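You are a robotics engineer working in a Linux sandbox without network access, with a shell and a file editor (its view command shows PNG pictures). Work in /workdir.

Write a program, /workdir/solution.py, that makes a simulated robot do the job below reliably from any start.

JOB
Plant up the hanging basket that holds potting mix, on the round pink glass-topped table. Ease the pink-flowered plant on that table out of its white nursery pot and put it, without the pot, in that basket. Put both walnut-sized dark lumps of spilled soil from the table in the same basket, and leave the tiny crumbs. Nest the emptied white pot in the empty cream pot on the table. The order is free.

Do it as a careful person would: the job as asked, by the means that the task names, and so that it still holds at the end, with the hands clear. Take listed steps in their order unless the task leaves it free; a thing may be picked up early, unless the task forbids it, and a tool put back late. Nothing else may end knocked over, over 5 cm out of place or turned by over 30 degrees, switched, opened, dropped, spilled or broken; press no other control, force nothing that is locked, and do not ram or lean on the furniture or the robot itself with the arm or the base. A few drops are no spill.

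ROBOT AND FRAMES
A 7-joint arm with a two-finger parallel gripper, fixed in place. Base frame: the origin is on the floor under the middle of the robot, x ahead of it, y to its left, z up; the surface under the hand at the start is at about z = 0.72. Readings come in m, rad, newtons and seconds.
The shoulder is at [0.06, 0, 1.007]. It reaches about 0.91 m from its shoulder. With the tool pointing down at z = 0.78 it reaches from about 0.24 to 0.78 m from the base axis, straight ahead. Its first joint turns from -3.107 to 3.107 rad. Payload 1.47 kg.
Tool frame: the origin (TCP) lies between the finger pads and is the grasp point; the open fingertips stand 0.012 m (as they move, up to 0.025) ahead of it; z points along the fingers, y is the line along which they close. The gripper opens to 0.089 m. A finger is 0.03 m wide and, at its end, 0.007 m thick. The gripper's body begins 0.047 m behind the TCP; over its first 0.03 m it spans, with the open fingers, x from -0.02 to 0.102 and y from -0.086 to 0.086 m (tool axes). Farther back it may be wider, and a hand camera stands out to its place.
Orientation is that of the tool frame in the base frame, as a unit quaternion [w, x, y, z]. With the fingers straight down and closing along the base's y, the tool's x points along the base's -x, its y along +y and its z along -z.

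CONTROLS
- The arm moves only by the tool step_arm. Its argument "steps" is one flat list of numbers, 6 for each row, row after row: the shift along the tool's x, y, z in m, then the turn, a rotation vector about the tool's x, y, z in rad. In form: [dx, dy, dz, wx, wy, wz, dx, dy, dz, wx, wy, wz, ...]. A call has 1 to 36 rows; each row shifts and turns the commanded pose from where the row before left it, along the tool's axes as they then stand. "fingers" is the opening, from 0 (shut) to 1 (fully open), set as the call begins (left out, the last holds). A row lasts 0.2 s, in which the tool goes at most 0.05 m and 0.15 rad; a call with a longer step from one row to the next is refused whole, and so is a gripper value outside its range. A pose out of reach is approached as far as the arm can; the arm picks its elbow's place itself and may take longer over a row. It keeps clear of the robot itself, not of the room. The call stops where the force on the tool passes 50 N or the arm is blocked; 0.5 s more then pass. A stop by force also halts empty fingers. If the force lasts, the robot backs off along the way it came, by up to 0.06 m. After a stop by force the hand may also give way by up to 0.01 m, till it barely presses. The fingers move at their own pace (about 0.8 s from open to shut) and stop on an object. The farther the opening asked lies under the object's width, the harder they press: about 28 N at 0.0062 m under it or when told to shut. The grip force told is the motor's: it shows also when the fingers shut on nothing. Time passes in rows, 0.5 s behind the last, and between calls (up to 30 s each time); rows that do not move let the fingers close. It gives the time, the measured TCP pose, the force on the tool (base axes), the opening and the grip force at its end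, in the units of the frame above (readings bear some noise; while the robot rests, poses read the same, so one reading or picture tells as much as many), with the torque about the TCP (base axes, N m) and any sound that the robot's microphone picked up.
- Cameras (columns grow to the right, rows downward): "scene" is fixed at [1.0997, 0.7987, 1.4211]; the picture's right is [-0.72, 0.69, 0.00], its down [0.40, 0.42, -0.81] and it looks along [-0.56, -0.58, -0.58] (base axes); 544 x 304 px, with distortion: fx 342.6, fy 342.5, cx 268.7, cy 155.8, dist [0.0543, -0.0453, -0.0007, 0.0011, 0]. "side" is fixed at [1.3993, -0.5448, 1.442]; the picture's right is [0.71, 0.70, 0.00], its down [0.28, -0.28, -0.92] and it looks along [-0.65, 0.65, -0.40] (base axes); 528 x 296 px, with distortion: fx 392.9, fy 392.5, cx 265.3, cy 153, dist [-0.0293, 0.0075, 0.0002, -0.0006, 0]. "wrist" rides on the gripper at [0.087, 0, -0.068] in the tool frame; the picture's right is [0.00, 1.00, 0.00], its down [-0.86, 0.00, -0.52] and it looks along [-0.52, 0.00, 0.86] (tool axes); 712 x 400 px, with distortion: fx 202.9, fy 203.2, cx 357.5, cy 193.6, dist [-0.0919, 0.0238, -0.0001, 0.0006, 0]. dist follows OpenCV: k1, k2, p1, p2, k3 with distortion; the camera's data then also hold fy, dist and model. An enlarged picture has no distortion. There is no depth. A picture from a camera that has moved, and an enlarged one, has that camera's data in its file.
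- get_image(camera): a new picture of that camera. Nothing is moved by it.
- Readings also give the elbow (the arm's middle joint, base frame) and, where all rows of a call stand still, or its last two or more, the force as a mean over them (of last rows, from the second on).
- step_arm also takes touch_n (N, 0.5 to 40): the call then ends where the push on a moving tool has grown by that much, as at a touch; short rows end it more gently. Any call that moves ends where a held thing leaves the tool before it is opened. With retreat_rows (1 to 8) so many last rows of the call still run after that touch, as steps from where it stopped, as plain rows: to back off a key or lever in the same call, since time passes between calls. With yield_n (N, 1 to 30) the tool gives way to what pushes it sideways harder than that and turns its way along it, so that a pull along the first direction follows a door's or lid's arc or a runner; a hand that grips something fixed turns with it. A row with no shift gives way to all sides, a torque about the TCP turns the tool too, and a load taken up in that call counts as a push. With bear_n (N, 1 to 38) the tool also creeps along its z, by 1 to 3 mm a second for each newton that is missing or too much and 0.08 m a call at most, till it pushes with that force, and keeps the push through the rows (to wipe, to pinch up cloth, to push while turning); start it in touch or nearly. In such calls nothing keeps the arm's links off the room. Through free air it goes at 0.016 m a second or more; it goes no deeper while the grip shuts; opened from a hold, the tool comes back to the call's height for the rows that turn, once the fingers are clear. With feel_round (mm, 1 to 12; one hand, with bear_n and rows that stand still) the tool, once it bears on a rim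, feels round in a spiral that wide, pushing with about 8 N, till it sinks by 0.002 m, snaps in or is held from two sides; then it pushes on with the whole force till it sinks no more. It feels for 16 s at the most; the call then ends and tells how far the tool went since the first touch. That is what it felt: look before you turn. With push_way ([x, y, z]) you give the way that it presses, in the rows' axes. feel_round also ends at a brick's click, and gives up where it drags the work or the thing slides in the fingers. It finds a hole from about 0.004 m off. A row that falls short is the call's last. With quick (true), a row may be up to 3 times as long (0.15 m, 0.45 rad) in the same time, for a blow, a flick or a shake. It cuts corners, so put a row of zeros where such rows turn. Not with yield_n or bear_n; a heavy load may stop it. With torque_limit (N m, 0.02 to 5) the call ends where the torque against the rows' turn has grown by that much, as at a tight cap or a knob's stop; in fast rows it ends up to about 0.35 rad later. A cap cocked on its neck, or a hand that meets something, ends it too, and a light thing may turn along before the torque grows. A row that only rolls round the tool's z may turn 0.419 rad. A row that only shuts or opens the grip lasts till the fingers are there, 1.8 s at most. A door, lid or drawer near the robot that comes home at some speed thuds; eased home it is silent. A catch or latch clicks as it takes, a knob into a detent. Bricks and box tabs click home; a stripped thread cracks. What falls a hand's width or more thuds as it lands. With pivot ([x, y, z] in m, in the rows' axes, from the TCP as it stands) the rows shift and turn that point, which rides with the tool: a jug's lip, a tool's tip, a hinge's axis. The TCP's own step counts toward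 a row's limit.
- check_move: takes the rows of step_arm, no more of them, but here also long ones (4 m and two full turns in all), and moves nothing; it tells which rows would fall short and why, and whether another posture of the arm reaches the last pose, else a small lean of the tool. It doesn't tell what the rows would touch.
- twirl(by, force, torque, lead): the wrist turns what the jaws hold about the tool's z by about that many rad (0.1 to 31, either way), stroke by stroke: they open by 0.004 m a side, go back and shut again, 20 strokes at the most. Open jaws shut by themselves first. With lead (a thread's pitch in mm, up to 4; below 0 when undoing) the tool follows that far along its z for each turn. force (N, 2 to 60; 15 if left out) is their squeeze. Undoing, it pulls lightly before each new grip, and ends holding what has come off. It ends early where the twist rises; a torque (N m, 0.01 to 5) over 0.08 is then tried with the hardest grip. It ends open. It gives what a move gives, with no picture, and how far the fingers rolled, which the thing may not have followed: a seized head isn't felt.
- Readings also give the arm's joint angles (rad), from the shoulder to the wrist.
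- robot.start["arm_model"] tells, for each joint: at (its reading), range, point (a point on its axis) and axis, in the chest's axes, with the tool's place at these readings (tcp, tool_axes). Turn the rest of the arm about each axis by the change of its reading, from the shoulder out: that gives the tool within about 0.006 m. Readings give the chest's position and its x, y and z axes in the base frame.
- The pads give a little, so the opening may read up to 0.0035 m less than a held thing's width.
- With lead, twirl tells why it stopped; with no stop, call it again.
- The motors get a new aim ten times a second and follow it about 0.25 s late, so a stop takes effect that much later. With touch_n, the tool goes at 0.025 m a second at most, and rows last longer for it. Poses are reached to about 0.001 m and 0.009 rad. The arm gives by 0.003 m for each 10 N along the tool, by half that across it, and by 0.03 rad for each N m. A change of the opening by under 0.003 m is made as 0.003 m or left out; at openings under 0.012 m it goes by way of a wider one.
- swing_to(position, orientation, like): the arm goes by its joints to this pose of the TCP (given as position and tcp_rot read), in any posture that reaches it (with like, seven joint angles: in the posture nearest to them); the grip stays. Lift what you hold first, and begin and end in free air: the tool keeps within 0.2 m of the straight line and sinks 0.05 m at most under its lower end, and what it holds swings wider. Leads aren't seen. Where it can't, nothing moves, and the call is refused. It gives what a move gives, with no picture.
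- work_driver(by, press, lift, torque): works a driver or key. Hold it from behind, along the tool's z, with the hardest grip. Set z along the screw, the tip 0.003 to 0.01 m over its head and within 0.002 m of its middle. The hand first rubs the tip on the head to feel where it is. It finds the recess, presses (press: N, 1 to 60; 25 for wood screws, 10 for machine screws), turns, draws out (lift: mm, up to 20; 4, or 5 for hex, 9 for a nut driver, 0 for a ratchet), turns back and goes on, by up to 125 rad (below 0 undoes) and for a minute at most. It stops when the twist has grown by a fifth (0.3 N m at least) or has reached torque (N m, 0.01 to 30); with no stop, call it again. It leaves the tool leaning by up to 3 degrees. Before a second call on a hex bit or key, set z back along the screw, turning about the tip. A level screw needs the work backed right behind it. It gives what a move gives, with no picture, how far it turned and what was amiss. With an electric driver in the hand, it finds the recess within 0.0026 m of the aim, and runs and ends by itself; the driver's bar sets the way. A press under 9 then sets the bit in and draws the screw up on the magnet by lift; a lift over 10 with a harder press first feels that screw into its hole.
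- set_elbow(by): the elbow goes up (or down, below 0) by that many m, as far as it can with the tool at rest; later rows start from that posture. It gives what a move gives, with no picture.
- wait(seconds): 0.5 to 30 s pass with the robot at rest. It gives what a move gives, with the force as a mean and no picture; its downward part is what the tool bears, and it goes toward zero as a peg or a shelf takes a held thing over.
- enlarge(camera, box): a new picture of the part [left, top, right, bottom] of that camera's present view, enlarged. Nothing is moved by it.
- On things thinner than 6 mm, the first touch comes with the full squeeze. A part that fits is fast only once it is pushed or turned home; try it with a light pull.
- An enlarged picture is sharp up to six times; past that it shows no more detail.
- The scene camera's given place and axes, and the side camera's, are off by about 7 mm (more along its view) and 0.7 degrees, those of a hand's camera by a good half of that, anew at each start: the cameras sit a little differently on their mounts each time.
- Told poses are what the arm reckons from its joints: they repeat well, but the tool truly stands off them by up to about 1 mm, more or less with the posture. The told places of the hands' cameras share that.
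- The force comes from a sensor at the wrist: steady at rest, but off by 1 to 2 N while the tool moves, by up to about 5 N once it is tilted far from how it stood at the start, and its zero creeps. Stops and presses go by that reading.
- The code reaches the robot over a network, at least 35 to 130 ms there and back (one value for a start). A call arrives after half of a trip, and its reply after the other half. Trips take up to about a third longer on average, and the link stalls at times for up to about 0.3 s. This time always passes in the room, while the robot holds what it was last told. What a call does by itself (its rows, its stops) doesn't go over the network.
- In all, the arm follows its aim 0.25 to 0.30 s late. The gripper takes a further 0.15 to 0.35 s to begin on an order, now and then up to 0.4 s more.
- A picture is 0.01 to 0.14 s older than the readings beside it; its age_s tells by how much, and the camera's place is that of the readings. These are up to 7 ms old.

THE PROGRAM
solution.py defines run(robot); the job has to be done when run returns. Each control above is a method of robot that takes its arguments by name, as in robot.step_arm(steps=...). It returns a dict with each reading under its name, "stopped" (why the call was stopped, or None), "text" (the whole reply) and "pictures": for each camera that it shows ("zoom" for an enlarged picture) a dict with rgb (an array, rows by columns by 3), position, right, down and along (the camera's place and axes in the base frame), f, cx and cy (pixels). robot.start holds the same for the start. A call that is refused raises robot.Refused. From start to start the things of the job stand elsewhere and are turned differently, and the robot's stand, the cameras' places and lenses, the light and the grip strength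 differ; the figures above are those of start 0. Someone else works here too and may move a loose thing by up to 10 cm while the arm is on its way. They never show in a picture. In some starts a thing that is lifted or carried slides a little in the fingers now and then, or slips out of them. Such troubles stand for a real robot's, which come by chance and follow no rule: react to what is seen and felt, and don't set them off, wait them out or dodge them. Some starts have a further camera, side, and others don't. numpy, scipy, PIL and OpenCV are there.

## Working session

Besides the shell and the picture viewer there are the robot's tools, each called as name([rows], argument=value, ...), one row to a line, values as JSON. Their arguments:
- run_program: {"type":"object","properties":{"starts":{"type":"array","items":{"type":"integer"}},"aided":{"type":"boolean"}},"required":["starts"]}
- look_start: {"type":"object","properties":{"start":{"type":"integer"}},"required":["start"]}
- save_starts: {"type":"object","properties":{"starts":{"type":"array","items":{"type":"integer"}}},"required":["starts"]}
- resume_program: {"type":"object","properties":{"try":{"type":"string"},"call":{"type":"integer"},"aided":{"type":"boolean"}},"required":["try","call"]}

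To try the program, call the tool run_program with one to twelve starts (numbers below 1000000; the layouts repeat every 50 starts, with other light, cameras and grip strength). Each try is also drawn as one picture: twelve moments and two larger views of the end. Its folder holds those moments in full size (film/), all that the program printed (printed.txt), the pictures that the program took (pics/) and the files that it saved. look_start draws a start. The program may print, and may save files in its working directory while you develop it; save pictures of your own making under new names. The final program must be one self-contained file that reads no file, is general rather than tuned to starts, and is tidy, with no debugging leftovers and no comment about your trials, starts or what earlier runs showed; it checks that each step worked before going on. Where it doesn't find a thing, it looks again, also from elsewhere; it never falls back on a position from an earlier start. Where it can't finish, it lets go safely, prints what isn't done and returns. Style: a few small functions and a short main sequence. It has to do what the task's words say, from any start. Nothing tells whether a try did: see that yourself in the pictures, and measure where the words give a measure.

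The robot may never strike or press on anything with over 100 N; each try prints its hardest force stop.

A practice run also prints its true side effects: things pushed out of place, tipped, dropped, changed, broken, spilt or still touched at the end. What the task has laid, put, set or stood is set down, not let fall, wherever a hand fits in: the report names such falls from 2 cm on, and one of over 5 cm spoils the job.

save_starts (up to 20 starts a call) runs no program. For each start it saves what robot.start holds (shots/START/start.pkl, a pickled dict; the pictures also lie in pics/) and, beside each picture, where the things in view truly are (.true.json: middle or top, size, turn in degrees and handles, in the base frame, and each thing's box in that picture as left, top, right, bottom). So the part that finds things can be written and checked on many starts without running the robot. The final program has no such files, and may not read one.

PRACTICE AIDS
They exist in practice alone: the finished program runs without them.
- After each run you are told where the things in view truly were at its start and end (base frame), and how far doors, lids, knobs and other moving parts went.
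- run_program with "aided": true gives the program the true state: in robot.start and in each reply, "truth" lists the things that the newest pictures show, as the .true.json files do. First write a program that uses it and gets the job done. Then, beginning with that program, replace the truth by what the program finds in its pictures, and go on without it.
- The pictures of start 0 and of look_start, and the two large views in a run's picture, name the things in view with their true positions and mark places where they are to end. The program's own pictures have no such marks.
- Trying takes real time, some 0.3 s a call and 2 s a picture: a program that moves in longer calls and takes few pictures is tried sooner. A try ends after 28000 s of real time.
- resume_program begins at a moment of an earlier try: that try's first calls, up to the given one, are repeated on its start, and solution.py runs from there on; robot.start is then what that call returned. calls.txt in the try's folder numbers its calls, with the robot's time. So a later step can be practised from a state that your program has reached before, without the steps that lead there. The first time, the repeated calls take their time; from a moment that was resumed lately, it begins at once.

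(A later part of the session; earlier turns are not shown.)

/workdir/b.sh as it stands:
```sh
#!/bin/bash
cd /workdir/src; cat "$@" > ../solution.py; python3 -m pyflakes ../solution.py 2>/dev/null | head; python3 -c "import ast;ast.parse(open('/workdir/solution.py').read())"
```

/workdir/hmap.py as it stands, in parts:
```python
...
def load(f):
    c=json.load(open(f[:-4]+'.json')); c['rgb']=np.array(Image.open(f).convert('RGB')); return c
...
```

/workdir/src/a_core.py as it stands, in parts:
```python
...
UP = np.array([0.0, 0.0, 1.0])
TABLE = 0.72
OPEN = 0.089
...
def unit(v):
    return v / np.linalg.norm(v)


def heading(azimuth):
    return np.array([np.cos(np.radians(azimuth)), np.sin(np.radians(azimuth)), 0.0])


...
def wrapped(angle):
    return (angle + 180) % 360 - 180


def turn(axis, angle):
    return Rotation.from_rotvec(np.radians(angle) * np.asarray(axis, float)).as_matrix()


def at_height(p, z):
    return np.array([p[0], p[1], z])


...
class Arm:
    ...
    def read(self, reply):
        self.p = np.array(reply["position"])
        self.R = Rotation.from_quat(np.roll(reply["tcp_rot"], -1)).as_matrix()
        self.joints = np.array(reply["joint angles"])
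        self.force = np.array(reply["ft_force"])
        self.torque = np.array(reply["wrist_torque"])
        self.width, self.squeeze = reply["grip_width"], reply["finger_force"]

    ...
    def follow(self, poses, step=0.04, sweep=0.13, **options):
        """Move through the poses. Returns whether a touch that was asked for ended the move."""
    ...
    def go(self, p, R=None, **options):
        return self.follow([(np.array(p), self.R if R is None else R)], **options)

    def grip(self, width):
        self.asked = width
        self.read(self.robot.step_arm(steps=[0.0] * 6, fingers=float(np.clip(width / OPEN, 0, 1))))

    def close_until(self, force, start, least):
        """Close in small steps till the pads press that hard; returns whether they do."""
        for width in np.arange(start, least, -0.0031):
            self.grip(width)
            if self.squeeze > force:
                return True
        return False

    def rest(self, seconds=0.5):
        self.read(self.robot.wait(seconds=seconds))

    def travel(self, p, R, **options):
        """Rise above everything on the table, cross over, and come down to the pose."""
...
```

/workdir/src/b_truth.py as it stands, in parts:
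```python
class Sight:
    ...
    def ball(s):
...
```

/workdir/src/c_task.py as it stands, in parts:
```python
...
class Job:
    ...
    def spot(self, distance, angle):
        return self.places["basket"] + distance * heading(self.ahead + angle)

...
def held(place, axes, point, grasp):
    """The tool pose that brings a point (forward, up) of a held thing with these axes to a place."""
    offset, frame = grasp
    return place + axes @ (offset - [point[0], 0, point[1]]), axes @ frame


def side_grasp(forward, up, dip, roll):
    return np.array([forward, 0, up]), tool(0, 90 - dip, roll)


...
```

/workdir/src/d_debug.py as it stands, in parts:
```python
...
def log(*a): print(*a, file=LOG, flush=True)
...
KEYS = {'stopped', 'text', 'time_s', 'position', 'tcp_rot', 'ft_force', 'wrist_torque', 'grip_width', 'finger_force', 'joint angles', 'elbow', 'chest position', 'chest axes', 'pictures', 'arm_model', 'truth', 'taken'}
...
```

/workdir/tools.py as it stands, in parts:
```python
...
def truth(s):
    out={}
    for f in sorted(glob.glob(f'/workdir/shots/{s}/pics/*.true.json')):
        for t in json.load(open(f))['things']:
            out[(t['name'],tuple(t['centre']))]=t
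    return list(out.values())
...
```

```bash
cd /workdir; cat src/c_task.py src/d_debug.py src/e_params.py src/p1.py
```

```text
# ---------------------------------------------------------------- the job

class Job:
    def __init__(self, robot):
        self.arm = Arm(robot)
        self.sight = Sight(robot, self.arm)
        self.places = self.sight.survey()
        self.ahead = azimuth_of(self.places["basket"] - self.places["white"])
        self.foliage = (self.places["white"], 0, 0.125, 0.125, 0.255)

    def spot(self, distance, angle):
        return self.places["basket"] + distance * heading(self.ahead + angle)

    def obstacles(self, *but):
        basket = self.places["basket"]
        rings = [(basket, 0.165, 0.192, 0.13, 0.157), (basket, 0.14, 0.175, 0.09, 0.13), (basket, 0, 0.15, 0, 0.06)]
        rings += [(self.places[name], 0, POT_RIM, 0, POT_HEIGHT) for name in ("white", "cream") if name not in but]
        return rings + ([self.foliage] if self.foliage and "foliage" not in but else [])


def move_clod(job, clod, number):
    arm = job.arm
    ways = [(abs(pitch) / 4, backed_off(at_height(clod, TABLE + 0.0252 + 0.00012 * abs(pitch)), tool(azimuth, pitch), (0.2, 0.13, 0.06, 0)))
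            for azimuth in range(0, 360, 15) for pitch in (0, 10, 20, 30, -10, -20, -30)]
    way = best_way(arm, ways, 0.066, job.obstacles(), 0.01)
    log('CLOD', clod, 'clear', clearance(way, 0.066, job.obstacles()), 'z', way[0][1][:, 2], 'x', way[0][1][:, 0])
    arm.travel(*way[0], fingers=0.066 / OPEN)
    arm.go(*way[2])
    if min(apart(c, clod) for c in job.sight.clods()) > 0.005:
        arm.go(*way[0])
        raise Setback("the clod has moved")
    arm.go(*way[3], step=0.012)
    if not arm.close_until(6, 0.053, 0.02):
        arm.grip(0.066)
        arm.go(*way[0])
        raise Setback("missed the clod")
    arm.go(arm.p + 0.008 * UP, step=0.004)
    if arm.squeeze < 5:
        arm.grip(arm.asked - 0.0031)
    arm.go(*way[0], step=0.03)
    ways = [(abs(pitch) / 10 + abs(angle - 150 - 50 * number) / 10,
             [(at_height(job.spot(0.09, angle), z), tool(azimuth, pitch)) for z in (0.95, 0.88, 0.81)])
            for angle in range(130, 231, 20) for azimuth in range(0, 360, 15) for pitch in (0, 12, 24, -12, -24)]
    drop = best_way(arm, ways, 0.055, job.obstacles())
    log('DROP', drop[-1][0], 'clear', clearance(drop, 0.055, job.obstacles()), 'z', drop[0][1][:, 2], 'x', drop[0][1][:, 0])
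    gate = at_height(job.spot(0.25, 222), 0.95)
    arm.follow([(gate, tool(azimuth_of(-arm.R[:, 0])))], step=0.03)
    arm.go(*drop[0], step=0.03)
    arm.go(drop[0][0] - 0.06 * UP)
    if not arm.go(at_height(arm.p, 0.785), step=0.004, touch_n=1.5):
        log('NO TOUCH')
    arm.grip(arm.width + 0.012)
    arm.go(*drop[0])


def held(place, axes, point, grasp):
    """The tool pose that brings a point (forward, up) of a held thing with these axes to a place."""
    offset, frame = grasp
    return place + axes @ (offset - [point[0], 0, point[1]]), axes @ frame


def side_grasp(forward, up, dip, roll):
    return np.array([forward, 0, up]), tool(0, 90 - dip, roll)


def take_pot(job):
    arm = job.arm
    azimuth = job.ahead + 90
    u = heading(azimuth)

    def pose(back, rise, dip, roll=0):
        return job.places["white"] - back * u + (0.038 + rise) * UP, tool(azimuth, 90 - dip, 180 + roll)

    job.places["white"] = job.sight.pot("white")
    arm.travel(*pose(0.19, 0.29, 90), fingers=0.0)
    arm.follow([pose(0.19, 0.12, 35, 25), pose(0.15, 0.03, 17, 50)])
    if apart(job.sight.pot("white"), job.places["white"]) > 0.005:
        arm.follow([pose(0.19, 0.12, 35, 25), pose(0.19, 0.29, 90)])
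        raise Setback("the pot has moved")
    arm.follow([pose(0.075, 0.005, 17, 50), pose(0.075, 0, 12)], step=0.02, sweep=0.08)
    arm.grip(OPEN)
    arm.go(*pose(0.03, 0, 12), step=0.004)
    arm.go(*pose(-0.01, 0, 12), step=0.0012)
    arm.grip(0.078)
    arm.go(arm.p + 0.025 * UP, step=0.01)


def pour(job):
    arm = job.arm
    grasp = side_grasp(-0.006, 0.036, 7.5, 180)
    spot, azimuth = job.spot(0.443, 194.5), job.ahead + 25
    arm.go(*held(spot + 0.022 * UP, leaning(azimuth + 27, 10), (POT_FOOT, 0), grasp), step=0.02, sweep=0.08)
    arm.follow([held(spot + 0.022 * UP, leaning(azimuth + 27 * (1 - s), 10 + 48 * s), (POT_FOOT, 0), grasp)
                for s in np.linspace(0, 1, 13)[1:]])
    for along, rise, tilt in ((0.116, 0.04, 80), (0.11, 0.052, 95), (0.095, 0.055, 103), (0.07, 0.053, 103), (0.04, 0.045, 103), (0.03, 0.025, 101),
                              (0.018, 0.009, 99), (-0.025, 0.007, 99), (-0.04, 0.03, 97)):
        arm.go(*held(spot + along * heading(azimuth) + rise * UP, leaning(azimuth, tilt), (POT_RIM, POT_HEIGHT), grasp),
               step=0.004, sweep=0.04)
    foot, axis, _ = job.sight.ball()
    job.foliage = (foot + 0.17 * axis, 0, 0.11, 0, 0.22)


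def stand_pot(job):
    arm = job.arm
    grasp = side_grasp(-0.008, 0.04, 8, 180)
    spot, azimuth = job.spot(0.404, 215.8), job.ahead + 55
    u = heading(azimuth)
    arm.go(*held(spot + 0.172 * heading(azimuth + 140) + 0.1 * UP, leaning(azimuth - 15, 60), (0, 0), grasp))
    arm.follow([held(spot - 0.03 * u + 0.04 * UP, leaning(azimuth, 4), (0, 0), grasp),
                held(spot + 0.02 * UP, leaning(azimuth, 4), (0, 0), grasp)])
    arm.go(arm.p - 0.035 * UP, step=0.004, touch_n=2)
    arm.grip(OPEN)
    start, R = arm.p, tool(azimuth, 72, 180)
    arm.go(start - 0.008 * u - 0.008 * UP, R, step=0.004)
    arm.go(start - 0.09 * u - 0.008 * UP, R, step=0.008)
    arm.go(start - 0.12 * u + 0.2 * UP, tool(azimuth, 30, 180))
    job.places["white"] = spot


def rim_pose(foot, side, flip, rise=0.0):
    """The pinch on the wall of a pot at the given side, the pads parallel to the wall."""
    R = turn(heading(side + 90), 7) @ tool(side + 90 * flip)
    return foot + (POT_RIM - 0.0025) * heading(side) + (POT_HEIGHT - 0.002 + rise) * UP, R


def carry_pot(job, name, target, depth):
    arm = job.arm
    foot = job.places[name] = job.sight.pot(name)
    ways = [(abs(wrapped(side - azimuth_of(-foot))) / 90, [rim_pose(foot, side, flip, rise) for rise in (0.14, 0.07, 0.025, 0)])
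            for side in range(0, 360, 15) for flip in (1, -1)]
    way = best_way(arm, ways, 0.03, job.obstacles(name), 0.025)
    side = azimuth_of(way[-1][0] - foot)
    flip = np.sign(heading(side + 90) @ -way[-1][1][:, 0])
    log('RIM', side, flip, clearance(way, 0.03, job.obstacles(name)))
    arm.travel(*way[0], fingers=0.35)
    arm.go(*way[2])
    if apart(job.sight.pot(name), foot) > 0.005:
        raise Setback("the pot has moved")
    arm.go(*way[3], step=0.006)
    arm.grip(0.012)
    arm.grip(0)
    arm.go(*way[0], step=0.025)
    target = job.places["cream"] = job.sight.pot("cream")
    ways = [(abs(wrapped(other - side)) / 30 + abs(wrapped(other - azimuth_of(-target))) / 20, [rim_pose(target, other, flip, rise) for rise in (0.14, 0.07, 0.03)])
            for other in range(0, 360, 15)]
    way = best_way(arm, ways, 0.02, job.obstacles("white", "cream"), 0.025)
    arm.go(*way[0], step=0.025, sweep=0.1)
    if apart(job.sight.pot("cream"), target) > 0.005:
        log('CREAM MOVED')
    arm.go(*way[1], step=0.02)
    arm.go(arm.p - 0.06 * UP, step=0.004, touch_n=3)
    arm.grip(0.02)
    arm.go(arm.p - 0.1 * arm.R[:, 2])
    job.places["white"] = target


def take_ball(job):
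    arm = job.arm
    foot, axis, branch = job.sight.ball()
    lean = 0 if abs(branch) > 85 else -np.sign(branch) * min(32, 85 - abs(branch))
    forward = -turn(-axis, lean) @ unit(UP - axis * axis[2])
    axes = np.column_stack([forward, np.cross(axis, forward), axis])

    def pose(forward, up):
        return held(foot, axes, (0, 0), side_grasp(forward, up, DIP, 0))

    arm.travel(*pose(-0.11, 0.01), fingers=1.0)
    if np.linalg.norm(job.sight.ball()[0] - foot) > 0.005:
        raise Setback("the plant has moved")
    arm.follow([pose(-0.03, 0.015), pose(-0.005, 0.025), pose(-0.004, 0.045), pose(-0.004, GH + 0.008)], step=0.007)
    arm.close_until(14, 0.083, 0.06)
    return axes


def plant(job, axes):
    arm = job.arm
    grasp = side_grasp(-0.004, GH, DIP, 0)
    p0, R0 = arm.p, arm.R
    hinge, tilt = unit(np.cross(axes[:, 2], UP)), np.degrees(np.arccos(axes[2, 2]))
    arm.follow([(p0 + 0.1 * s * UP, turn(hinge, s * tilt) @ R0) for s in np.linspace(0, 0.95, 16)[1:]])
    azimuth = azimuth_of(job.places["basket"]) + 42
    u = heading(azimuth)
    spot = job.places["basket"] + OFF * u
    upright = leaning(azimuth, TH)
    arm.go(*held(at_height(arm.p, 0.905), upright, (0, 0), grasp), step=0.02)
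    arm.go(*held(at_height(spot, 0.905), upright, (0, 0), grasp), step=0.025)
    arm.go(*held(at_height(spot, 0.85), upright, (0, 0), grasp), step=0.012)
    job.sight.ball()
    arm.go(arm.p - 0.08 * UP, step=0.003, touch_n=PRESS)
    arm.rest()
    start = arm.p
    arm.grip(OPEN)
    for back, rise, dip in EXIT:
        arm.go(start - back * u + rise * UP, tool(azimuth, 90 - DIP - TH - dip), step=0.007, sweep=0.05)
    arm.rest(2)
    job.sight.ball()


def attempt(step, *arguments):
    for _ in range(4):
        try:
            return step(*arguments)
        except Setback as why:
            log('SETBACK', why)
            if 'moved' not in str(why): raise


def main(robot):
    job = Job(robot)
    for _ in range(7):
        clods = job.sight.clods()
        if not clods:
            break
        try:
            move_clod(job, max(clods, key=lambda c: apart(c, job.places["white"])), 2 - len(clods))
        except Setback as why:
            log('SETBACK', why)
            job.arm.go(at_height(job.arm.p, max(job.arm.p[2], 0.95)))
    log('PHASE pot')
    attempt(take_pot, job)
    log('PHASE pour')
    pour(job)
    log('PHASE stand')
    stand_pot(job)
    log('PHASE nest')
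    attempt(carry_pot, job, "white", None, 0)
    log('PHASE ball')
    axes = attempt(take_ball, job)
    log('PHASE plant')
    plant(job, axes)


LOG = open('log.txt', 'w')
np.set_printoptions(precision=3, suppress=True, linewidth=200)
def log(*a): print(*a, file=LOG, flush=True)
SHORT = {'pink calibrachoa plant': 'pl', 'pink calibrachoa nursery pot': 'pot', 'spare nursery pot': 'cr', 'planted hanging basket': 'bk', 'soil clod': 'cl', 'plant food jar': 'jar', 'plant label': 'lab'}
KEYS = {'stopped', 'text', 'time_s', 'position', 'tcp_rot', 'ft_force', 'wrist_torque', 'grip_width', 'finger_force', 'joint angles', 'elbow', 'chest position', 'chest axes', 'pictures', 'arm_model', 'truth', 'taken'}
class Spy:
    def __init__(s, robot):
        s.robot = robot; s.start = dict(robot.start); s.start.setdefault('arm_model', None); s.last = robot.start; s.Refused = robot.Refused; s.seen = {}; s.n = 0
    def __getattr__(s, name):
        def call(**k):
            r = s.last = getattr(s.robot, name)(**k); s.n += 1; ch = []
            for t in r.get('truth', []):
                if t['name'] in SHORT:
                    key = SHORT[t['name']] + ('%d' % (t['size'][0] * 1000) if t['name'] == 'soil clod' else '')
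                    v = np.r_[t['centre'], t['tilt'] / 1000, t['yaw'] / 3000]
                    if key not in s.seen or np.abs(v - s.seen[key]).max() > 0.0025:
                        s.seen[key] = v; ch.append('%s(%d %d %d t%d y%d)' % (key, *np.round(v[:3] * 1000), t['tilt'], t['yaw']))
            sh = [t for t in r.get('truth', []) if t['name'] == 'pink calibrachoa shoots']
            bent = sorted(int(t['now']) for t in sh if abs(t['now']) > 11)
            if bent: ch.append('sh%s' % bent)
            ch += ['%s=%s' % (k, str(r[k])[:60]) for k in r if k not in KEYS]
            if 'position' in r:
                log(s.n, '(%d %d %d)' % tuple(np.round(np.array(r['position']) * 1000)), 'F%.0f,%.0f,%.0f' % tuple(r['ft_force']), 'w%.1f/%.0f' % (r['grip_width'] * 1000, r['finger_force']), 'j7 %.1f' % r['joint angles'][6], (r['stopped'] or '')[8:44], *[r[k] for k in r if 'sound' in k], *ch)
            elif ch: log(s.n, name, *ch)
            return r
        return call
def run(robot):
    global NO
    NO = STARTS.get((round(robot.start['position'][0], 3), round(robot.start['position'][1], 3)))
    globals().update(params(NO)); log('START', NO, params(NO), list(robot.start['pictures']))
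    try: globals().get('probe', main)(Spy(robot))
    except Exception as e:
        import traceback; log(traceback.format_exc()[-600:]); print('EXC', repr(e)[:90])
STARTS= {(0.338, 0.413): 0, (0.377, 0.272): 1, (0.359, -0.105): 2, (0.373, 0.01): 3, (0.213, 0.411): 4, (0.387, 0.055): 5, (0.391, -0.043): 6, (0.364, 0.018): 7, (0.366, 0.139): 8, (0.294, 0.126): 9, (0.291, 0.36): 10, (0.336, 0.415): 11, (0.44, 0.185): 12, (0.335, 0.143): 13, (0.417, 0.25): 14, (0.354, -0.101): 15, (0.39, -0.028): 16, (0.38, -0.043): 17, (0.361, 0.152): 18, (0.383, -0.08): 19, (0.397, 0.253): 20, (0.303, 0.103): 21, (0.381, 0.075): 22, (0.313, 0.215): 23, (0.185, 0.307): 24, (0.374, 0.273): 25, (0.394, 0.033): 26, (0.346, 0.406): 27, (0.251, 0.441): 28, (0.388, 0.005): 29, (0.368, 0.31): 30, (0.188, 0.413): 31, (0.352, 0.267): 32, (0.377, 0.105): 33, (0.377, 0.378): 34, (0.383, -0.083): 35, (0.216, 0.423): 36, (0.12, 0.447): 37, (0.384, 0.079): 38, (0.372, 0.121): 39, (0.22, 0.411): 40, (0.474, 0.246): 41, (0.249, 0.333): 42, (0.438, 0.176): 43, (0.344, 0.246): 44, (0.356, 0.398): 45, (0.409, 0.051): 46, (0.383, -0.021): 47, (0.36, 0.155): 48, (0.372, 0.275): 49}
ST0={'arm_model': {'at': [0.97564, 0.08762, 0.00279, 1.50901, -0.00105, 1.54601, -2.16386], 'range': [[-3.05433, 3.05433], [-2.02458, 2.05949], [-3.05433, 3.05433], [-0.05236, 3.15905], [-3.05433, 3.05433], [-1.65806, 3.10669], [-3.05433, 3.05433]], 'point': [[0.06, 0.0, 0.0], [0.06, 0.0, 0.0], [0.0744, 0.0212, 0.2919], [0.1036, 0.0646, 0.2873], [0.2959, 0.3503, 0.3559], [0.2959, 0.3503, 0.3559], [0.3383, 0.4132, 0.2589]], 'axis': [[0.0, 0.0, 1.0], [-0.8281, 0.5606, 0.0], [0.049, 0.0724, 0.9962], [-0.8296, 0.5583, 0.0002], [0.5582, 0.8293, -0.0258], [-0.8296, 0.5583, -0.0008], [0.0002, -0.0012, -1.0]], 'slides': [False, False, False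, False, False, False, False], 'tcp': [0.3383, 0.413, 0.1091], 'tool_axes': [[-1.0, -0.0006, -0.0002], [-0.0006, 1.0, -0.0012], [0.0002, -0.0012, -1.0]]}, 'chest position': [-0.0001, -0.0, 1.0069], 'position': [0.3382, 0.4131, 1.116], 'tcp_rot': [0.0, -0.001, 1.0, -0.001]}

_K = Kinematics
def Kinematics(start): return _K(start if start['time_s'] == 0 else ST0)
def params(n):
    n = n or 0
    return dict(DIP=13, GH=0.064, OFF=(0.11, 0.085, 0.12)[n % 3], TH=(0, 3)[n % 2], PRESS=5,
                EXIT=((0.02, 0.003, 0), (0.04, 0.01, 6), (0.055, 0.028, 17), (0.075, 0.065, 28), (0.1, 0.115, 34), (0.13, 0.2, 40)))
def probe(robot):
    job = Job(robot); arm = job.arm
    foot, axis, branch = job.sight.ball()
    def pose(forward, up, dip, lean):
        f = -turn(-axis, -lean) @ unit(UP - axis * axis[2])
        return held(foot, np.column_stack([f, np.cross(axis, f), axis]), (0, 0), side_grasp(forward, up, dip, 0))
    arm.go(*pose(-0.11, -0.01, 0, 25), fingers=1.0)
    for a in ((-0.05, -0.005, 0, 25), (-0.02, 0.0, 0, 25), (-0.01, 0.015, 0, 30), (-0.005, 0.03, 3, 36), (-0.004, 0.04, 6, 42), (-0.004, 0.05, 8, 42), (-0.004, 0.06, 10, 42), (-0.004, 0.066, 13, 42)):
        log(a); arm.go(*pose(*a), step=0.006, sweep=0.06)
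    robot.get_image(camera='wrist'); robot.enlarge(camera='side', box=[150, 100, 330, 240])
    job.sight.ball()
```

View /workdir/start0/pics/000_wrist.png

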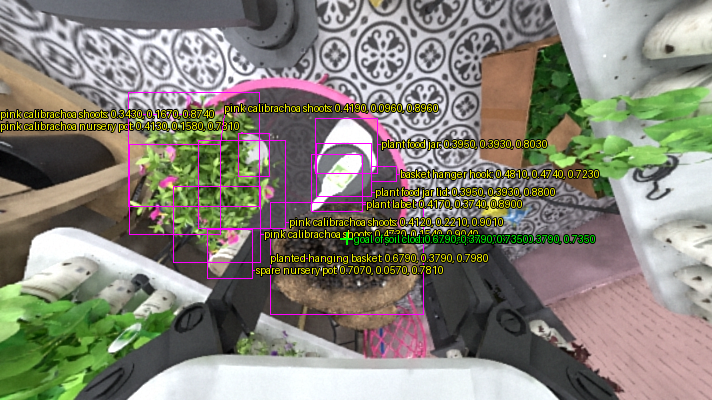

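```bash
cd /workdir; cat tools.py pics.py; ls runs | tail -12; ls runs/064_start3 runs/064_start3/film; cat runs/064_start3/log.txt | cut -c1-170 | sed -n '/PHASE pot/,$p' | head -120
```

```text
import json,pickle,glob,numpy as np,cv2
from PIL import Image
def truth(s):
    out={}
    for f in sorted(glob.glob(f'/workdir/shots/{s}/pics/*.true.json')):
        for t in json.load(open(f))['things']:
            out[(t['name'],tuple(t['centre']))]=t
    return list(out.values())
def start(s): return pickle.load(open(f'/workdir/shots/{s}/start.pkl','rb'))
def sheet(ims,cols,path,scale=1):
    h=max(i.shape[0] for i in ims); w=max(i.shape[1] for i in ims)
    rows=(len(ims)+cols-1)//cols
    S=np.zeros((rows*h,cols*w,3),np.uint8)
    for k,i in enumerate(ims):
        S[k//cols*h:k//cols*h+i.shape[0],k%cols*w:k%cols*w+i.shape[1]]=i
    if scale!=1: S=cv2.resize(S,None,fx=scale,fy=scale,interpolation=cv2.INTER_CUBIC if scale>1 else cv2.INTER_AREA)
    Image.fromarray(S).save(path)
import sys
from tools import *
d=sys.argv[1]; pat=sys.argv[2] if len(sys.argv)>2 else '*'; cols=int(sys.argv[3]) if len(sys.argv)>3 else 2; sc=float(sys.argv[4]) if len(sys.argv)>4 else 1
fs=[f for f in sorted(glob.glob(f'/workdir/runs/{d}/pics/{pat}.png')) if '/000_' not in f]
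print([f.split('/')[-1] for f in fs])
sheet([np.array(Image.open(f).convert('RGB')) for f in fs],cols,'/workdir/v/p.png',sc)
060_start0
061_start0
062_start0
063_start1
063_start3
064_start1
064_start3
064_start4
064_start5
065_start4
066_start5
067_start5
runs/064_start3:
calls.txt
film
film.png
log.txt
pics
printed.txt
solution.py

runs/064_start3/film:
00_0s.png
01_11s.png
02_22s.png
03_43s.png
04_62s.png
05_78s.png
06_97s.png
07_116s.png
08_140s.png
09_164s.png
10_184s.png
11_205s.png
PHASE pot
52 (464 84 1048) F-0,0,0 w0.0/20 j7 -1.8  cl41(573 381 807 t89 y-116)
53 (438 114 789) F-0,0,-1 w0.0/19 j7 -2.1 
55 (391 171 758) F-1,0,-0 w0.0/20 j7 -3.0 
56 (391 171 757) F-1,0,-0 w88.9/0 j7 -3.0 
57 (361 206 757) F-0,0,-1 w88.9/0 j7 -3.0  cl41(575 380 806 t97 y-120)
58 (337 236 759) F-0,-0,-1 w88.9/0 j7 -3.0  pl(332 242 780 t6 y-41) cl41(578 378 805 t111 y-129) pot(333 240 784 t4 y-161)
59 (337 236 760) F-1,0,-0 w86.9/26 j7 -3.0 
60 (336 236 785) F-1,1,-4 w86.9/26 j7 -3.0  pl(331 242 804 t6 y-41) pot(331 242 809 t6 y-161)
PHASE pour
61 (350 54 787) F-0,1,-0 w89.1/0 j7 -3.1  pl(350 65 789 t42 y-69) pot(350 66 794 t42 y171)
62 (352 97 797) F-0,-0,-3 w89.5/27 j7 -1.8  pl(357 106 787 t74 y-41) pot(358 110 791 t74 y151)
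63 (357 109 803) F-1,-0,-2 w88.9/26 j7 -0.8  pl(361 116 791 t88 y-26) pot(362 119 792 t89 y156)
64 (362 118 838) F-0,-0,-2 w85.1/23 j7 -0.5  pl(375 142 817 t96 y-24) pot(366 125 822 t100 y158)
65 (359 113 852) F-0,0,-2 w82.7/18 j7 -0.4  pl(382 157 821 t97 y-27) pot(362 118 834 t106 y160)
66 (349 90 851) F-0,0,-2 w82.7/17 j7 -0.4  pl(381 154 814 t92 y-30) pot(352 95 833 t106 y159)
67 (336 63 843) F-0,-0,-2 w82.7/17 j7 -0.4  pl(379 148 801 t83 y-34) cl49(538 461 805 t21 y167) pot(339 68 825 t107 y160)
68 (330 51 820) F0,-1,-0 w82.7/17 j7 -0.4  pl(373 171 771 t67 y-36) pot(333 57 802 t109 y161)
69 (326 39 802) F-0,-1,5 w83.2/18 j7 -0.5  pot(329 45 786 t105 y159)
70 (305 0 798) F-0,-0,0 w82.7/18 j7 -0.5  pot(309 7 781 t96 y157)
71 (299 -17 820) F0,0,-0 w82.7/17 j7 -0.5  pot(302 -9 802 t93 y156)
BALL [0.373 0.171 0.771] [0.45 0.81 0.38] branch 41
PHASE stand
73 (413 -51 847) F-1,0,-0 w82.7/17 j7 -1.4  pot(416 -34 838 t57 y162)
74 (507 54 781) F-1,0,-0 w82.5/16 j7 -1.9  pot(506 72 793 t2 y169)
75 (507 53 769) F-1,0,-0 w82.5/16 j7 -1.9 in row 5: the force on the tool chan pot(506 70 782 t0 y169)
76 (507 53 769) F-1,0,-0 w88.9/0 j7 -1.9 
77 (508 46 762) F-1,0,-0 w88.9/0 j7 -1.9 
78 (515 -37 760) F-1,0,-1 w88.9/0 j7 -2.0 
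79 (516 -64 969) F-1,0,-0 w88.9/0 j7 -1.6 
PHASE nest
RIM -165.0 -1.0 0.04861549970984403
81 (456 56 980) F-0,0,0 w31.7/0 j7 1.6 
82 (457 57 865) F-0,0,0 w31.7/0 j7 1.6 
84 (457 57 839) F-0,-0,-0 w31.7/0 j7 1.5 
85 (456 57 839) F-0,0,0 w12.3/0 j7 1.5 
86 (456 57 839) F-0,0,0 w6.4/27 j7 1.5 
87 (456 56 981) F-0,0,-0 w6.4/26 j7 1.6  pot(504 69 923 t1 y170)
89 (588 115 979) F-0,-0,-0 w6.4/26 j7 1.4  pot(635 128 921 t1 y170)
91 (586 114 911) F-0,0,-0 w6.4/26 j7 1.4  pot(633 127 853 t1 y170)
92 (586 114 873) F0,-0,0 w6.4/26 j7 1.3 in row 13: the force on the tool cha pot(633 127 815 t0 y170) cr(633 127 781 t0 y-44)
93 (585 114 872) F-0,0,0 w20.0/0 j7 1.3 
94 (573 111 971) F-1,-0,-0 w20.0/0 j7 1.4 
PHASE ball
BALL [0.373 0.171 0.771] [0.45 0.81 0.38] branch 41
96 (387 77 841) F0,0,-0 w88.9/0 j7 1.6 
BALL [0.373 0.171 0.771] [0.45 0.81 0.38] branch 41
98 (384 185 782) F-1,-1,-1 w88.9/0 j7 1.6 
99 (383 185 783) F-1,0,-0 w84.7/18 j7 1.6 
PHASE plant
100 (385 185 878) F-1,-0,-4 w84.7/18 j7 0.4  pl(383 190 857 t3 y-47)
101 (383 185 969) F-1,-0,-4 w84.7/17 j7 0.8  pl(384 190 948 t3 y-61)
102 (630 558 970) F-1,0,-4 w84.7/18 j7 1.2  pl(630 563 949 t3 y-61)
103 (630 557 914) F-1,-0,-4 w84.7/18 j7 1.0  pl(631 561 893 t3 y-61)
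BALL [0.631 0.562 0.894] [0.02 0.05 1.  ] branch 59
105 (630 556 890) F-1,-1,-1 w84.7/18 j7 1.0 in row 11: the force on the tool cha pl(631 561 869 t3 y-61)
106 (630 556 890) F-0,-1,-2 w84.7/18 j7 1.0 
107 (630 556 890) F-1,-0,-1 w88.9/0 j7 1.0 
108 (625 538 893) F-1,0,-1 w88.9/0 j7 1.0  pl(631 558 869 t3 y-61)
109 (623 516 900) F-1,-0,-1 w88.9/0 j7 1.1  pl(633 561 869 t6 y-61) cl41(579 378 804 t114 y-133)
110 (620 503 918) F-1,-0,-0 w88.9/0 j7 1.3 
111 (615 483 955) F-1,0,-0 w88.9/0 j7 1.6 
112 (611 458 1005) F-1,-0,-0 w88.9/0 j7 1.7  pl(633 564 869 t9 y-57)
113 (603 430 1090) F-0,0,-0 w88.9/0 j7 1.9  pl(642 497 835 t55 y-51)
114 (603 430 1090) F-1,0,-0 w88.9/0 j7 1.9 
BALL [0.642 0.497 0.835] [ 0.04 -0.82  0.58] branch -87
```

View /workdir/runs/064_start3/film.png

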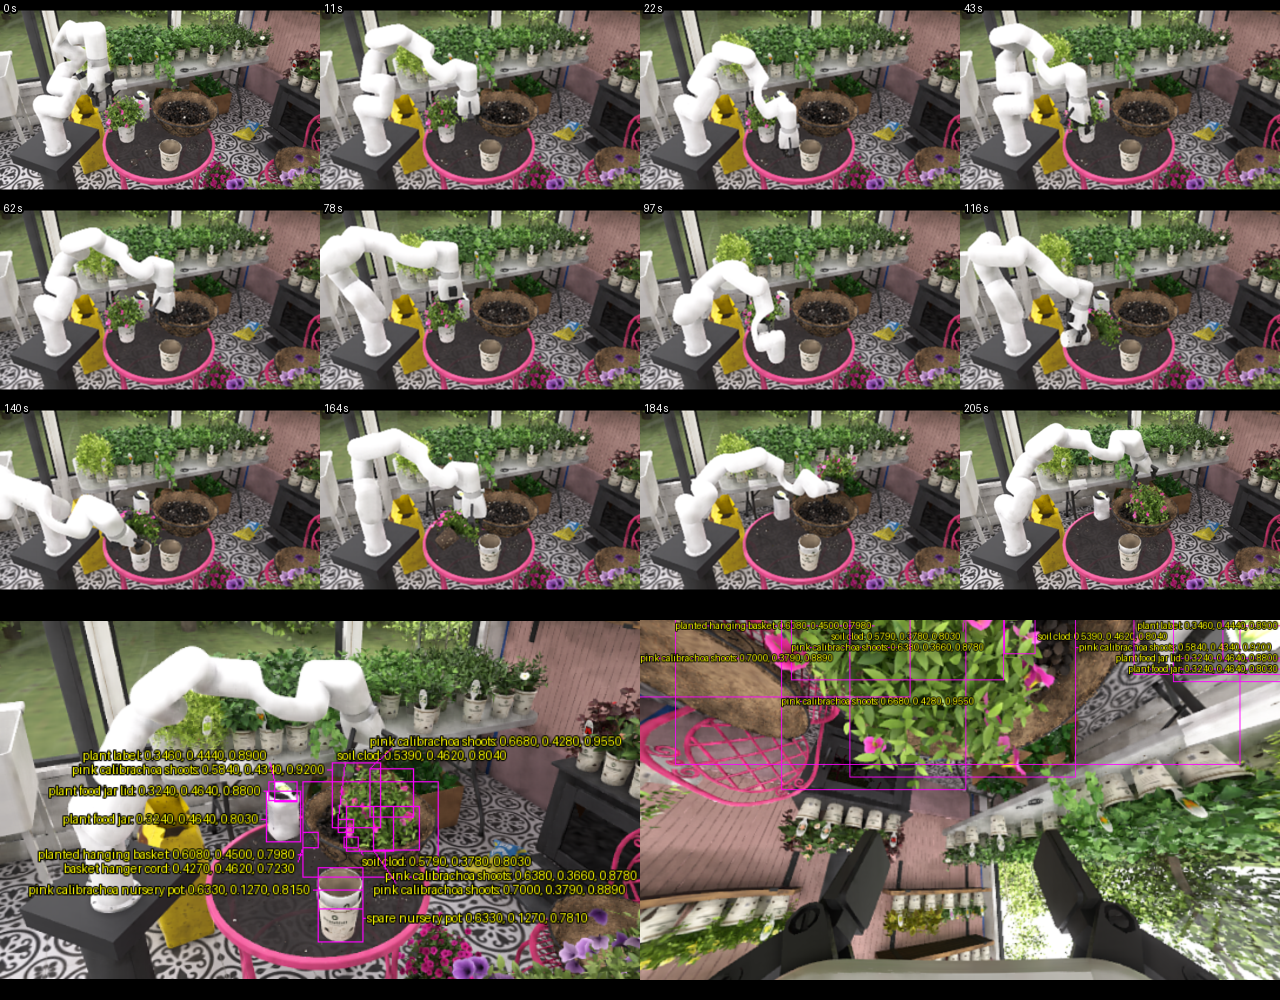

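```bash
cd /workdir; python3 -c "
from tools import *
for t in truth(0):
    if any(k in t['name'] for k in ('pink cal','planted hang','clod','spare')): print({k:v for k,v in t.items() if k not in ('box',)})
print(json.load(open('shots/0/pics/000_scene.true.json')).keys())
"; sed -n 1,70p runs/064_start5/log.txt | cut -c1-150
```

```text
{'name': 'pink calibrachoa plant', 'centre': [0.413, 0.158, 0.776], 'size': [0.091, 0.091, 0.105], 'yaw': -45.0, 'tilt': 0, 'foot_top_z': [0.724, 0.829]}
{'name': 'planted hanging basket', 'centre': [0.679, 0.379, 0.798], 'size': [0.382, 0.372, 0.155], 'yaw': -35.0, 'tilt': 0, 'foot_top_z': [0.72, 0.875]}
{'name': 'soil clod', 'centre': [0.441, -0.01, 0.736], 'size': [0.049, 0.04, 0.032], 'yaw': 29.0, 'tilt': 0, 'foot_top_z': [0.72, 0.752]}
{'name': 'soil clod', 'centre': [0.57, 0.038, 0.732], 'size': [0.041, 0.039, 0.025], 'yaw': -29.0, 'tilt': 0, 'foot_top_z': [0.72, 0.745]}
{'name': 'pink calibrachoa nursery pot', 'centre': [0.413, 0.158, 0.781], 'size': [0.107, 0.107, 0.122], 'yaw': -165.0, 'tilt': 0, 'foot_top_z': [0.72, 0.842]}
{'name': 'spare nursery pot', 'centre': [0.707, 0.057, 0.781], 'size': [0.107, 0.107, 0.122], 'yaw': -45.0, 'tilt': 0, 'foot_top_z': [0.72, 0.842]}
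{'name': 'pink calibrachoa shoots', 'centre': [0.412, 0.221, 0.901], 'moves': 'turns', 'axis': [-1.0, 0.0, 0.0], 'pivot': [0.413, 0.168, 0.829], 'now': 0.2, 'shut_open': [0.0, -50.0]}
{'name': 'pink calibrachoa shoots', 'centre': [0.343, 0.167, 0.874], 'moves': 'turns', 'axis': [0.0, -1.0, 0.0], 'pivot': [0.403, 0.158, 0.829], 'now': 0.2, 'shut_open': [0.0, -50.0]}
{'name': 'pink calibrachoa shoots', 'centre': [0.473, 0.154, 0.904], 'moves': 'turns', 'axis': [0.0, 1.0, 0.0], 'pivot': [0.423, 0.158, 0.829], 'now': 0.1, 'shut_open': [0.0, -50.0]}
{'name': 'pink calibrachoa shoots', 'centre': [0.419, 0.096, 0.896], 'moves': 'turns', 'axis': [1.0, 0.0, 0.0], 'pivot': [0.413, 0.148, 0.829], 'now': 0.1, 'shut_open': [0.0, -50.0]}
dict_keys(['time_s', 'things'])
START 5 {'DIP': 13, 'GH': 0.064, 'OFF': 0.12, 'TH': 3, 'PRESS': 5, 'EXIT': ((0.02, 0.003, 0), (0.04, 0.01, 6), (0.055, 0.028, 17), (0.075, 0.065, 28),
1 get_image pl(378 193 776 t0 y-45) bk(643 415 798 t0 y-35) cl49(578 5 736 t0 y116) cl41(532 86 732 t0 y43) pot(378 193 781 t0 y-165) cr(672 92 781 t0
CLOD [0.578 0.005 0.736] clear 0.020741108171278715 z [ 0.  0. -1.] x [-0.707 -0.707 -0.   ]
5 (547 12 1050) F0,0,0 w66.0/0 j7 1.5 
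6 (578 4 945) F1,0,-1 w66.0/0 j7 2.3 
7 (578 5 806) F1,0,-0 w66.0/0 j7 2.1 
9 (578 6 744) F0,0,-1 w66.0/0 j7 2.1 
10 (579 5 746) F2,-1,2 w53.2/1 j7 2.1 
11 (578 5 746) F1,-1,2 w50.8/1 j7 2.1 
12 (578 4 746) F2,-2,3 w47.6/2 j7 2.1 
13 (579 4 746) F1,-2,4 w46.4/6 j7 2.1 
14 (579 4 747) F2,-2,4 w45.6/11 j7 2.1  cl49(581 3 736 t0 y117)
15 (579 6 753) F1,0,-1 w45.2/9 j7 2.1  cl49(580 5 742 t1 y117)
16 (577 5 945) F0,0,-1 w45.2/9 j7 2.3  cl49(578 4 935 t0 y117)
DROP [0.554 0.399 0.81 ] clear 0.01100000000000008 z [-0.  0. -1.] x [ 1. -0. -0.]
17 (607 168 950) F0,0,-1 w45.2/9 j7 2.5  cl49(609 166 939 t0 y117) jar(360 428 803 t0 y-39)
18 (555 400 950) F0,-0,0 w45.2/9 j7 0.7  cl49(555 400 939 t0 y-108)
19 (554 399 889) F0,0,0 w45.2/9 j7 0.7  cl49(553 400 878 t1 y-108)
20 (554 400 846) F1,1,0 w45.2/9 j7 0.7 in row 13: the force on the tool cha cl49(553 400 834 t1 y-108)
21 (554 400 846) F0,1,0 w56.8/0 j7 0.7  cl49(572 420 807 t93 y-37)
22 (554 398 951) F0,0,0 w56.8/0 j7 0.7  cl49(572 421 807 t95 y-25)
CLOD [0.532 0.086 0.732] clear 0.007523331881662175 z [-0.  0. -1.] x [ 0.259 -0.966 -0.   ]
24 (532 87 943) F0,0,-0 w66.0/0 j7 1.5 
25 (532 85 806) F1,0,-1 w66.0/0 j7 1.4 
27 (532 86 745) F0,0,-0 w66.0/0 j7 1.3 
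28 (532 86 745) F0,0,-0 w52.8/0 j7 1.3 
29 (532 87 745) F0,0,-0 w50.0/0 j7 1.3 
30 (532 86 745) F0,0,-0 w46.8/0 j7 1.3 
31 (532 86 745) F0,0,-0 w44.0/0 j7 1.3 
32 (532 86 745) F0,0,-0 w40.8/0 j7 1.3 
33 (532 87 746) F0,0,-0 w40.8/0 j7 1.3 
34 (532 87 745) F1,0,-0 w35.6/1 j7 1.3 
35 (532 87 745) F0,0,0 w34.4/7 j7 1.3 
36 (532 87 753) F1,0,-0 w34.4/6 j7 1.3  cl41(532 86 741 t0 y44)
37 (532 86 945) F1,0,-1 w34.4/7 j7 1.5  cl41(532 86 933 t0 y44)
DROP [0.585 0.346 0.81 ] clear 0.01100000000000008 z [-0. -0. -1.] x [ 0.707  0.707 -0.   ]
38 (608 167 949) F0,0,0 w34.4/7 j7 1.5  cl41(609 166 936 t0 y44)
39 (586 346 952) F0,-0,0 w33.6/5 j7 -0.2  cl41(586 346 939 t3 y168)
40 (585 346 888) F0,0,0 w33.6/5 j7 -0.2  cl41(585 345 876 t3 y167)
41 (585 346 834) F1,0,1 w33.6/4 j7 -0.2 in row 16: the force on the tool cha cl41(585 345 821 t3 y168)
42 (586 346 835) F2,0,0 w45.6/0 j7 -0.2  cl41(602 349 809 t61 y147)
43 (584 346 948) F0,0,0 w45.6/0 j7 -0.2  cl41(605 346 808 t60 y151)
PHASE pot
46 (501 47 1049) F1,0,-0 w0.0/23 j7 -2.2 
47 (475 78 788) F0,1,1 w0.0/22 j7 -1.9 
49 (427 135 758) F-0,1,1 w0.0/23 j7 -2.8 
50 (427 136 758) F-0,2,1 w88.8/0 j7 -2.8 
51 (398 171 758) F0,1,0 w88.8/0 j7 -2.8 
52 (373 199 757) F1,1,1 w88.8/0 j7 -2.8  pl(368 204 780 t5 y-42) pot(369 203 784 t4 y-162)
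53 (374 200 758) F1,2,2 w86.8/22 j7 -2.8 
54 (373 200 782) F-0,2,-3 w86.8/22 j7 -2.8  pl(367 206 804 t5 y-42) pot(368 205 808 t4 y-162)
PHASE pour
55 (386 18 785) F-0,1,-3 w86.8/22 j7 -2.9  pl(385 29 806 t11 y-80) pot(385 27 810 t10 y160)
56 (389 62 798) F-0,-0,-3 w85.6/22 j7 -2.0  pl(398 83 802 t64 y-94) pot(400 85 806 t63 y146)
57 (394 73 804) F1,0,-2 w84.8/15 j7 -1.1  pl(405 97 804 t75 y-62) pot(406 98 805 t76 y150)
58 (399 81 839) F1,-0,-2 w84.4/17 j7 -0.7  pl(412 108 832 t88 y-30) pot(410 105 832 t91 y155)
59 (396 77 852) F1,-0,-3 w83.2/12 j7 -0.6  pl(417 117 834 t96 y-21) pot(407 100 840 t98 y157)
60 (386 53 850) F1,0,-3 w82.8/12 j7 -0.7  pl(415 110 827 t96 y-22) pot(397 76 839 t98 y157)
61 (373 28 844) F1,0,-1 w82.8/12 j7 -0.7  pl(421 134 775 t70 y-54) pot(382 50 827 t119 y167)
62 (367 15 820) F0,-1,2 w82.8/12 j7 -0.8  pl(435 129 768 t72 y-55) pot(377 38 804 t117 y166)
63 (361 2 802) F1,-0,3 w82.8/12 j7 -0.8  pot(372 26 789 t108 y162)
64 (342 -37 799) F1,0,-0 w82.8/12 j7 -0.8  pl(437 124 769 t71 y-55) pot(354 -13 787 t103 y159)
65 (335 -52 819) F1,0,-1 w82.8/11 j7 -1.0  pot(347 -28 809 t101 y158)
BALL [0.437 0.124 0.769] [0.8  0.5  0.33] branch 16
PHASE stand
67 (451 -88 847) F0,0,0 w82.8/11 j7 -2.1  pot(455 -60 854 t64 y162)
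68 (544 18 780) F-0,1,1 w82.8/11 j7 -2.6  cl41(608 346 805 t60 y158) pot(542 26 806 t8 y166)
69 (543 18 759) F-0,2,1 w82.4/11 j7 -2.7 in row 7: the force on the tool chan pot(542 26 786 t3 y166)
70 (543 18 759) F-0,1,1 w88.8/0 j7 -2.7  pot(542 26 781 t0 y169)
71 (544 11 751) F-1,1,1 w88.8/0 j7 -2.6 
```

```bash
cd /workdir; cut -c1-150 runs/065_start4/log.txt | tail -22; echo; sed -n '/PHASE ball/,$p' runs/064_start5/log.txt | cut -c1-150 | head -24;  sed -n '/PHASE pour/,/PHASE stand/p' runs/064_start4/log.txt | cut -c1-150; ls runs/065_start4/pics
```

```text
BALL [0.43  0.201 0.769] [0.84 0.42 0.33] branch 21
5 (368 117 842) F0,-0,-1 w89.0/0 j7 2.0  sh[-14] joints allow a turn about the tool's z of=[1.047, -6.283]
(-0.05, -0.005, 0, 25)
6 (378 152 793) F-0,-0,-0 w89.0/0 j7 1.8  sh[-14] joints allow a turn about the tool's z of=[1.222, -4.712]
(-0.02, 0.0, 0, 25)
7 (384 169 769) F-0,-1,-0 w89.0/0 j7 1.7  sh[-14] joints allow a turn about the tool's z of=[1.396, -4.712]
(-0.01, 0.015, 0, 30)
8 (397 179 764) F0,-1,-1 w89.0/0 j7 1.6  sh[-14] joints allow a turn about the tool's z of=[1.396, -4.712]
(-0.005, 0.03, 3, 36)
9 (412 188 766) F-0,-1,-0 w89.0/0 j7 1.7  sh[-14] joints allow a turn about the tool's z of=[1.222, -4.712]
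(-0.004, 0.04, 6, 42)
10 (420 192 767) F-0,-1,-1 w89.0/0 j7 1.8  sh[-14] joints allow a turn about the tool's z of=[1.222, -4.887]
(-0.004, 0.05, 8, 42)
11 (427 197 771) F-2,-3,-1 w89.0/0 j7 1.8  sh[-14] joints allow a turn about the tool's z of=[1.222, -4.887]
(-0.004, 0.06, 10, 42)
12 (436 200 774) F-4,-6,-1 w89.0/0 j7 1.9  pl(436 197 769 t71 y-56) sh[-16, -16] joints allow a turn about the tool's z of=[1.222, -5.061]
(-0.004, 0.066, 13, 42)
13 (442 204 776) F-3,-6,-2 w89.0/0 j7 2.0  sh[-22, -17] joints allow a turn about the tool's z of=[1.047, -6.283]
14 get_image sh[-22, -17]
15 enlarge sh[-22, -17] 2.11 times; it has an f, cx and cy of its own=
16 get_image sh[-22, -17]
BALL [0.436 0.196 0.769] [0.75 0.58 0.32] branch 24

PHASE ball
BALL [0.437 0.125 0.769] [0.79 0.51 0.33] branch 17
90 (408 37 843) F0,1,1 w88.8/0 j7 1.9 
BALL [0.437 0.125 0.769] [0.79 0.51 0.33] branch 17
92 (450 130 778) F-6,-6,0 w88.8/0 j7 2.0  pl(441 123 772 t71 y-48)
93 (449 130 780) F-9,-7,4 w85.2/18 j7 2.0 
PHASE plant
94 (453 133 837) F0,1,1 w82.8/0 j7 1.0 in row 10: the held thing left the t pl(433 131 770 t69 y-41) bk(651 420 798 t0 y-33) cl49(579 423 805 t97 y-23
tion.py", line 524, in run
    try: main(Spy(robot))
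         ~~~~^^^^^^^^^^^^
  File "solution.py", line 496, in main
    plant(job, axes)
    ~~~~~^^^^^^^^^^^
  File "solution.py", line 446, in plant
    arm.follow([(p0 + 0.1 * s * UP, turn(hinge, s * tilt) @ R0) for s in np.linspace(0, 0.95, 16)[1:]])
    ~~~~~~~~~~^^^^^^^^^^^^^^^^^^^^^^^^^^^^^^^^^^^^^^^^^^^^^^^^^^^^^^^^^^^^^^^^^^^^^^^^^^^^^^^^^^^^^^^^^
  File "solution.py", line 165, in follow
    raise Setback(reply["stopped"])
<run_path>.Setback: stopped in row 10: the held thing left the tool; the commanded pose is now the measured one

PHASE pour
69 (386 90 786) F-0,-1,-4 w86.7/28 j7 -2.9  pl(386 101 806 t11 y-80) pot(386 100 811 t9 y159)
70 (388 132 798) F-0,-0,-4 w88.0/28 j7 -1.9  pl(397 153 803 t58 y-101) pot(398 155 808 t58 y143)
71 (394 146 804) F0,-1,-1 w86.1/26 j7 -0.9  pl(405 167 802 t76 y-69) pot(406 170 803 t78 y150)
72 (398 152 839) F-1,-2,-2 w85.8/24 j7 -0.5  pl(410 177 830 t88 y-31) pot(409 176 831 t90 y154)
73 (396 148 852) F1,-1,0 w86.1/28 j7 -0.4  pl(411 180 840 t93 y-19) pot(407 170 842 t97 y158)
74 (384 125 850) F0,-1,-2 w82.6/12 j7 -0.5  pl(412 181 828 t95 y-23) pot(394 147 838 t98 y158)
75 (372 100 843) F0,-0,-0 w82.6/13 j7 -0.6  pl(430 200 770 t70 y-62) pot(382 121 827 t119 y168)
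76 (366 86 819) F-1,-1,2 w82.6/13 j7 -0.6  pot(376 108 804 t116 y167)
77 (361 74 802) F0,-1,3 w82.6/13 j7 -0.6  pot(372 96 789 t108 y163)
78 (342 34 799) F0,-0,1 w82.6/13 j7 -0.7  pot(353 57 787 t103 y160) cr(674 159 781 t0 y-42)
79 (335 19 819) F0,-1,-0 w82.6/13 j7 -0.9  pot(346 42 808 t101 y159)
BALL [0.432 0.198 0.769] [0.86 0.39 0.32] branch 17
PHASE stand
132_side.json
132_side.png
133_scene.json
133_scene.png
134_wrist.json
134_wrist.png
135_side.json
135_side.png
146_wrist.json
146_wrist.png
147_zoom.json
147_zoom.png
148_side.json
148_side.png
```

```bash
cd /workdir; head -3 runs/065_start4/log.txt | cut -c1-120; sed -n '125,136p' runs/065_start4/calls.txt | cut -c1-100; grep -n "PHASE ball" -B3 -A4 runs/064_start4/log.txt | cut -c1-120; grep -n "PHASE ball" -B2 runs/064_start5/log.txt | cut -c1-100
python3 - <<'E'
import re
s=open('src/d_debug.py').read()
s=s.replace("""ch += ['%s=%s' % (k, str(r[k])[:60]) for k in r if k not in KEYS]""","""ch += ['%s=%s' % (k, str(r[k])[:60]) for k in r if k not in KEYS and not k.startswith('joints allow') and 'times' not in k]""")
open('src/d_debug.py','w').write(s)
E
cat > src/p2.py <<'E'
def ball_axes(axis, lean):
    f = -turn(-axis, lean) @ unit(UP - axis * axis[2])
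    return np.column_stack([f, np.cross(axis, f), axis])
def probe(robot):
    job = Job(robot); arm = job.arm
    home = job.spot(0.41, 200)
    first = True
    for target in (45, 60, 75, 95, 115, 135, 100, 55, 10, -10, -35, -55, -75, -100, -125, -150):
        for _ in range(3):
            foot, axis, branch = job.sight.ball()
            roll = np.clip(wrapped(target - branch), -56, 56)
            def pose(foot, axis, forward, up, lean, dip=-5): return held(foot, ball_axes(axis, lean), (0, 0), side_grasp(forward, up, dip, 0))
            if first: arm.travel(*pose(foot, axis, -0.11, 0, -roll / 2), fingers=1.0); first = False
            arm.follow([pose(foot, axis, -0.04, 0, -roll / 2), pose(foot, axis, -0.008, 0.025, -roll / 2)], step=0.012)
            arm.close_until(10, 0.074, 0.055)
            a2 = heading(job.ahead + 15) * 0.94 + UP * 0.342; f2 = at_height(home, TABLE + 0.032)
            arm.follow([pose(foot + 0.006 * UP, axis, -0.008, 0.025, -roll / 2), pose(f2 + 0.006 * UP, a2, -0.008, 0.025, roll / 2), pose(f2, a2, -0.008, 0.025, roll / 2)], step=0.008, sweep=0.06)
            b1 = job.sight.ball()[2]
            arm.grip(OPEN)
            arm.go(*pose(f2, a2, -0.06, -0.01, roll / 2), step=0.012)
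            arm.rest(1.5)
            b2 = job.sight.ball()[2]
            log('RESULT', round(branch), '->', round(b1), '->', round(b2))
            if abs(roll) < 55: break
E
./b.sh a_core.py b_truth.py c_task.py d_debug.py e_params.py p2.py
```

```text
START None {'DIP': 13, 'GH': 0.064, 'OFF': 0.11, 'TH': 0, 'PRESS': 5, 'EXIT': ((0.02, 0.003, 0), (0.04, 0.01, 6), (0.055
1 get_image pl(430 201 769 t70 y-62) bk(644 485 798 t0 y-35) cl49(570 487 809 t23 y178) cl41(609 428 809 t10 y9) pot(674
2 get_image sh[-14]
97-100 (674 210 878) F0,-0,1 w6.7/28 j7 0.5 in row 10: the force on the tool cha pot(674 160 820 t0 y30)
98-101 (674 210 878) F-0,-0,0 w19.8/0 j7 0.5 
99-102 (674 222 977) F0,-0,0 w19.8/0 j7 0.4 
100:PHASE ball
101-BALL [0.43  0.201 0.769] [0.84 0.42 0.33] branch 21
102-104 (392 118 844) F-0,-1,-1 w89.0/0 j7 2.1 
103-BALL [0.43  0.201 0.769] [0.84 0.42 0.33] branch 21
104-106 (444 203 778) F-7,-8,-1 w89.0/0 j7 2.1  pl(449 203 773 t74 y-52) bk(650 495 798 t0 y-37) cl49(576 499 808 t23 y1
84-87 (646 47 876) F1,1,0 w20.0/0 j7 0.5 
85-88 (641 35 976) F1,0,0 w20.0/0 j7 0.5 
86:PHASE ball
```

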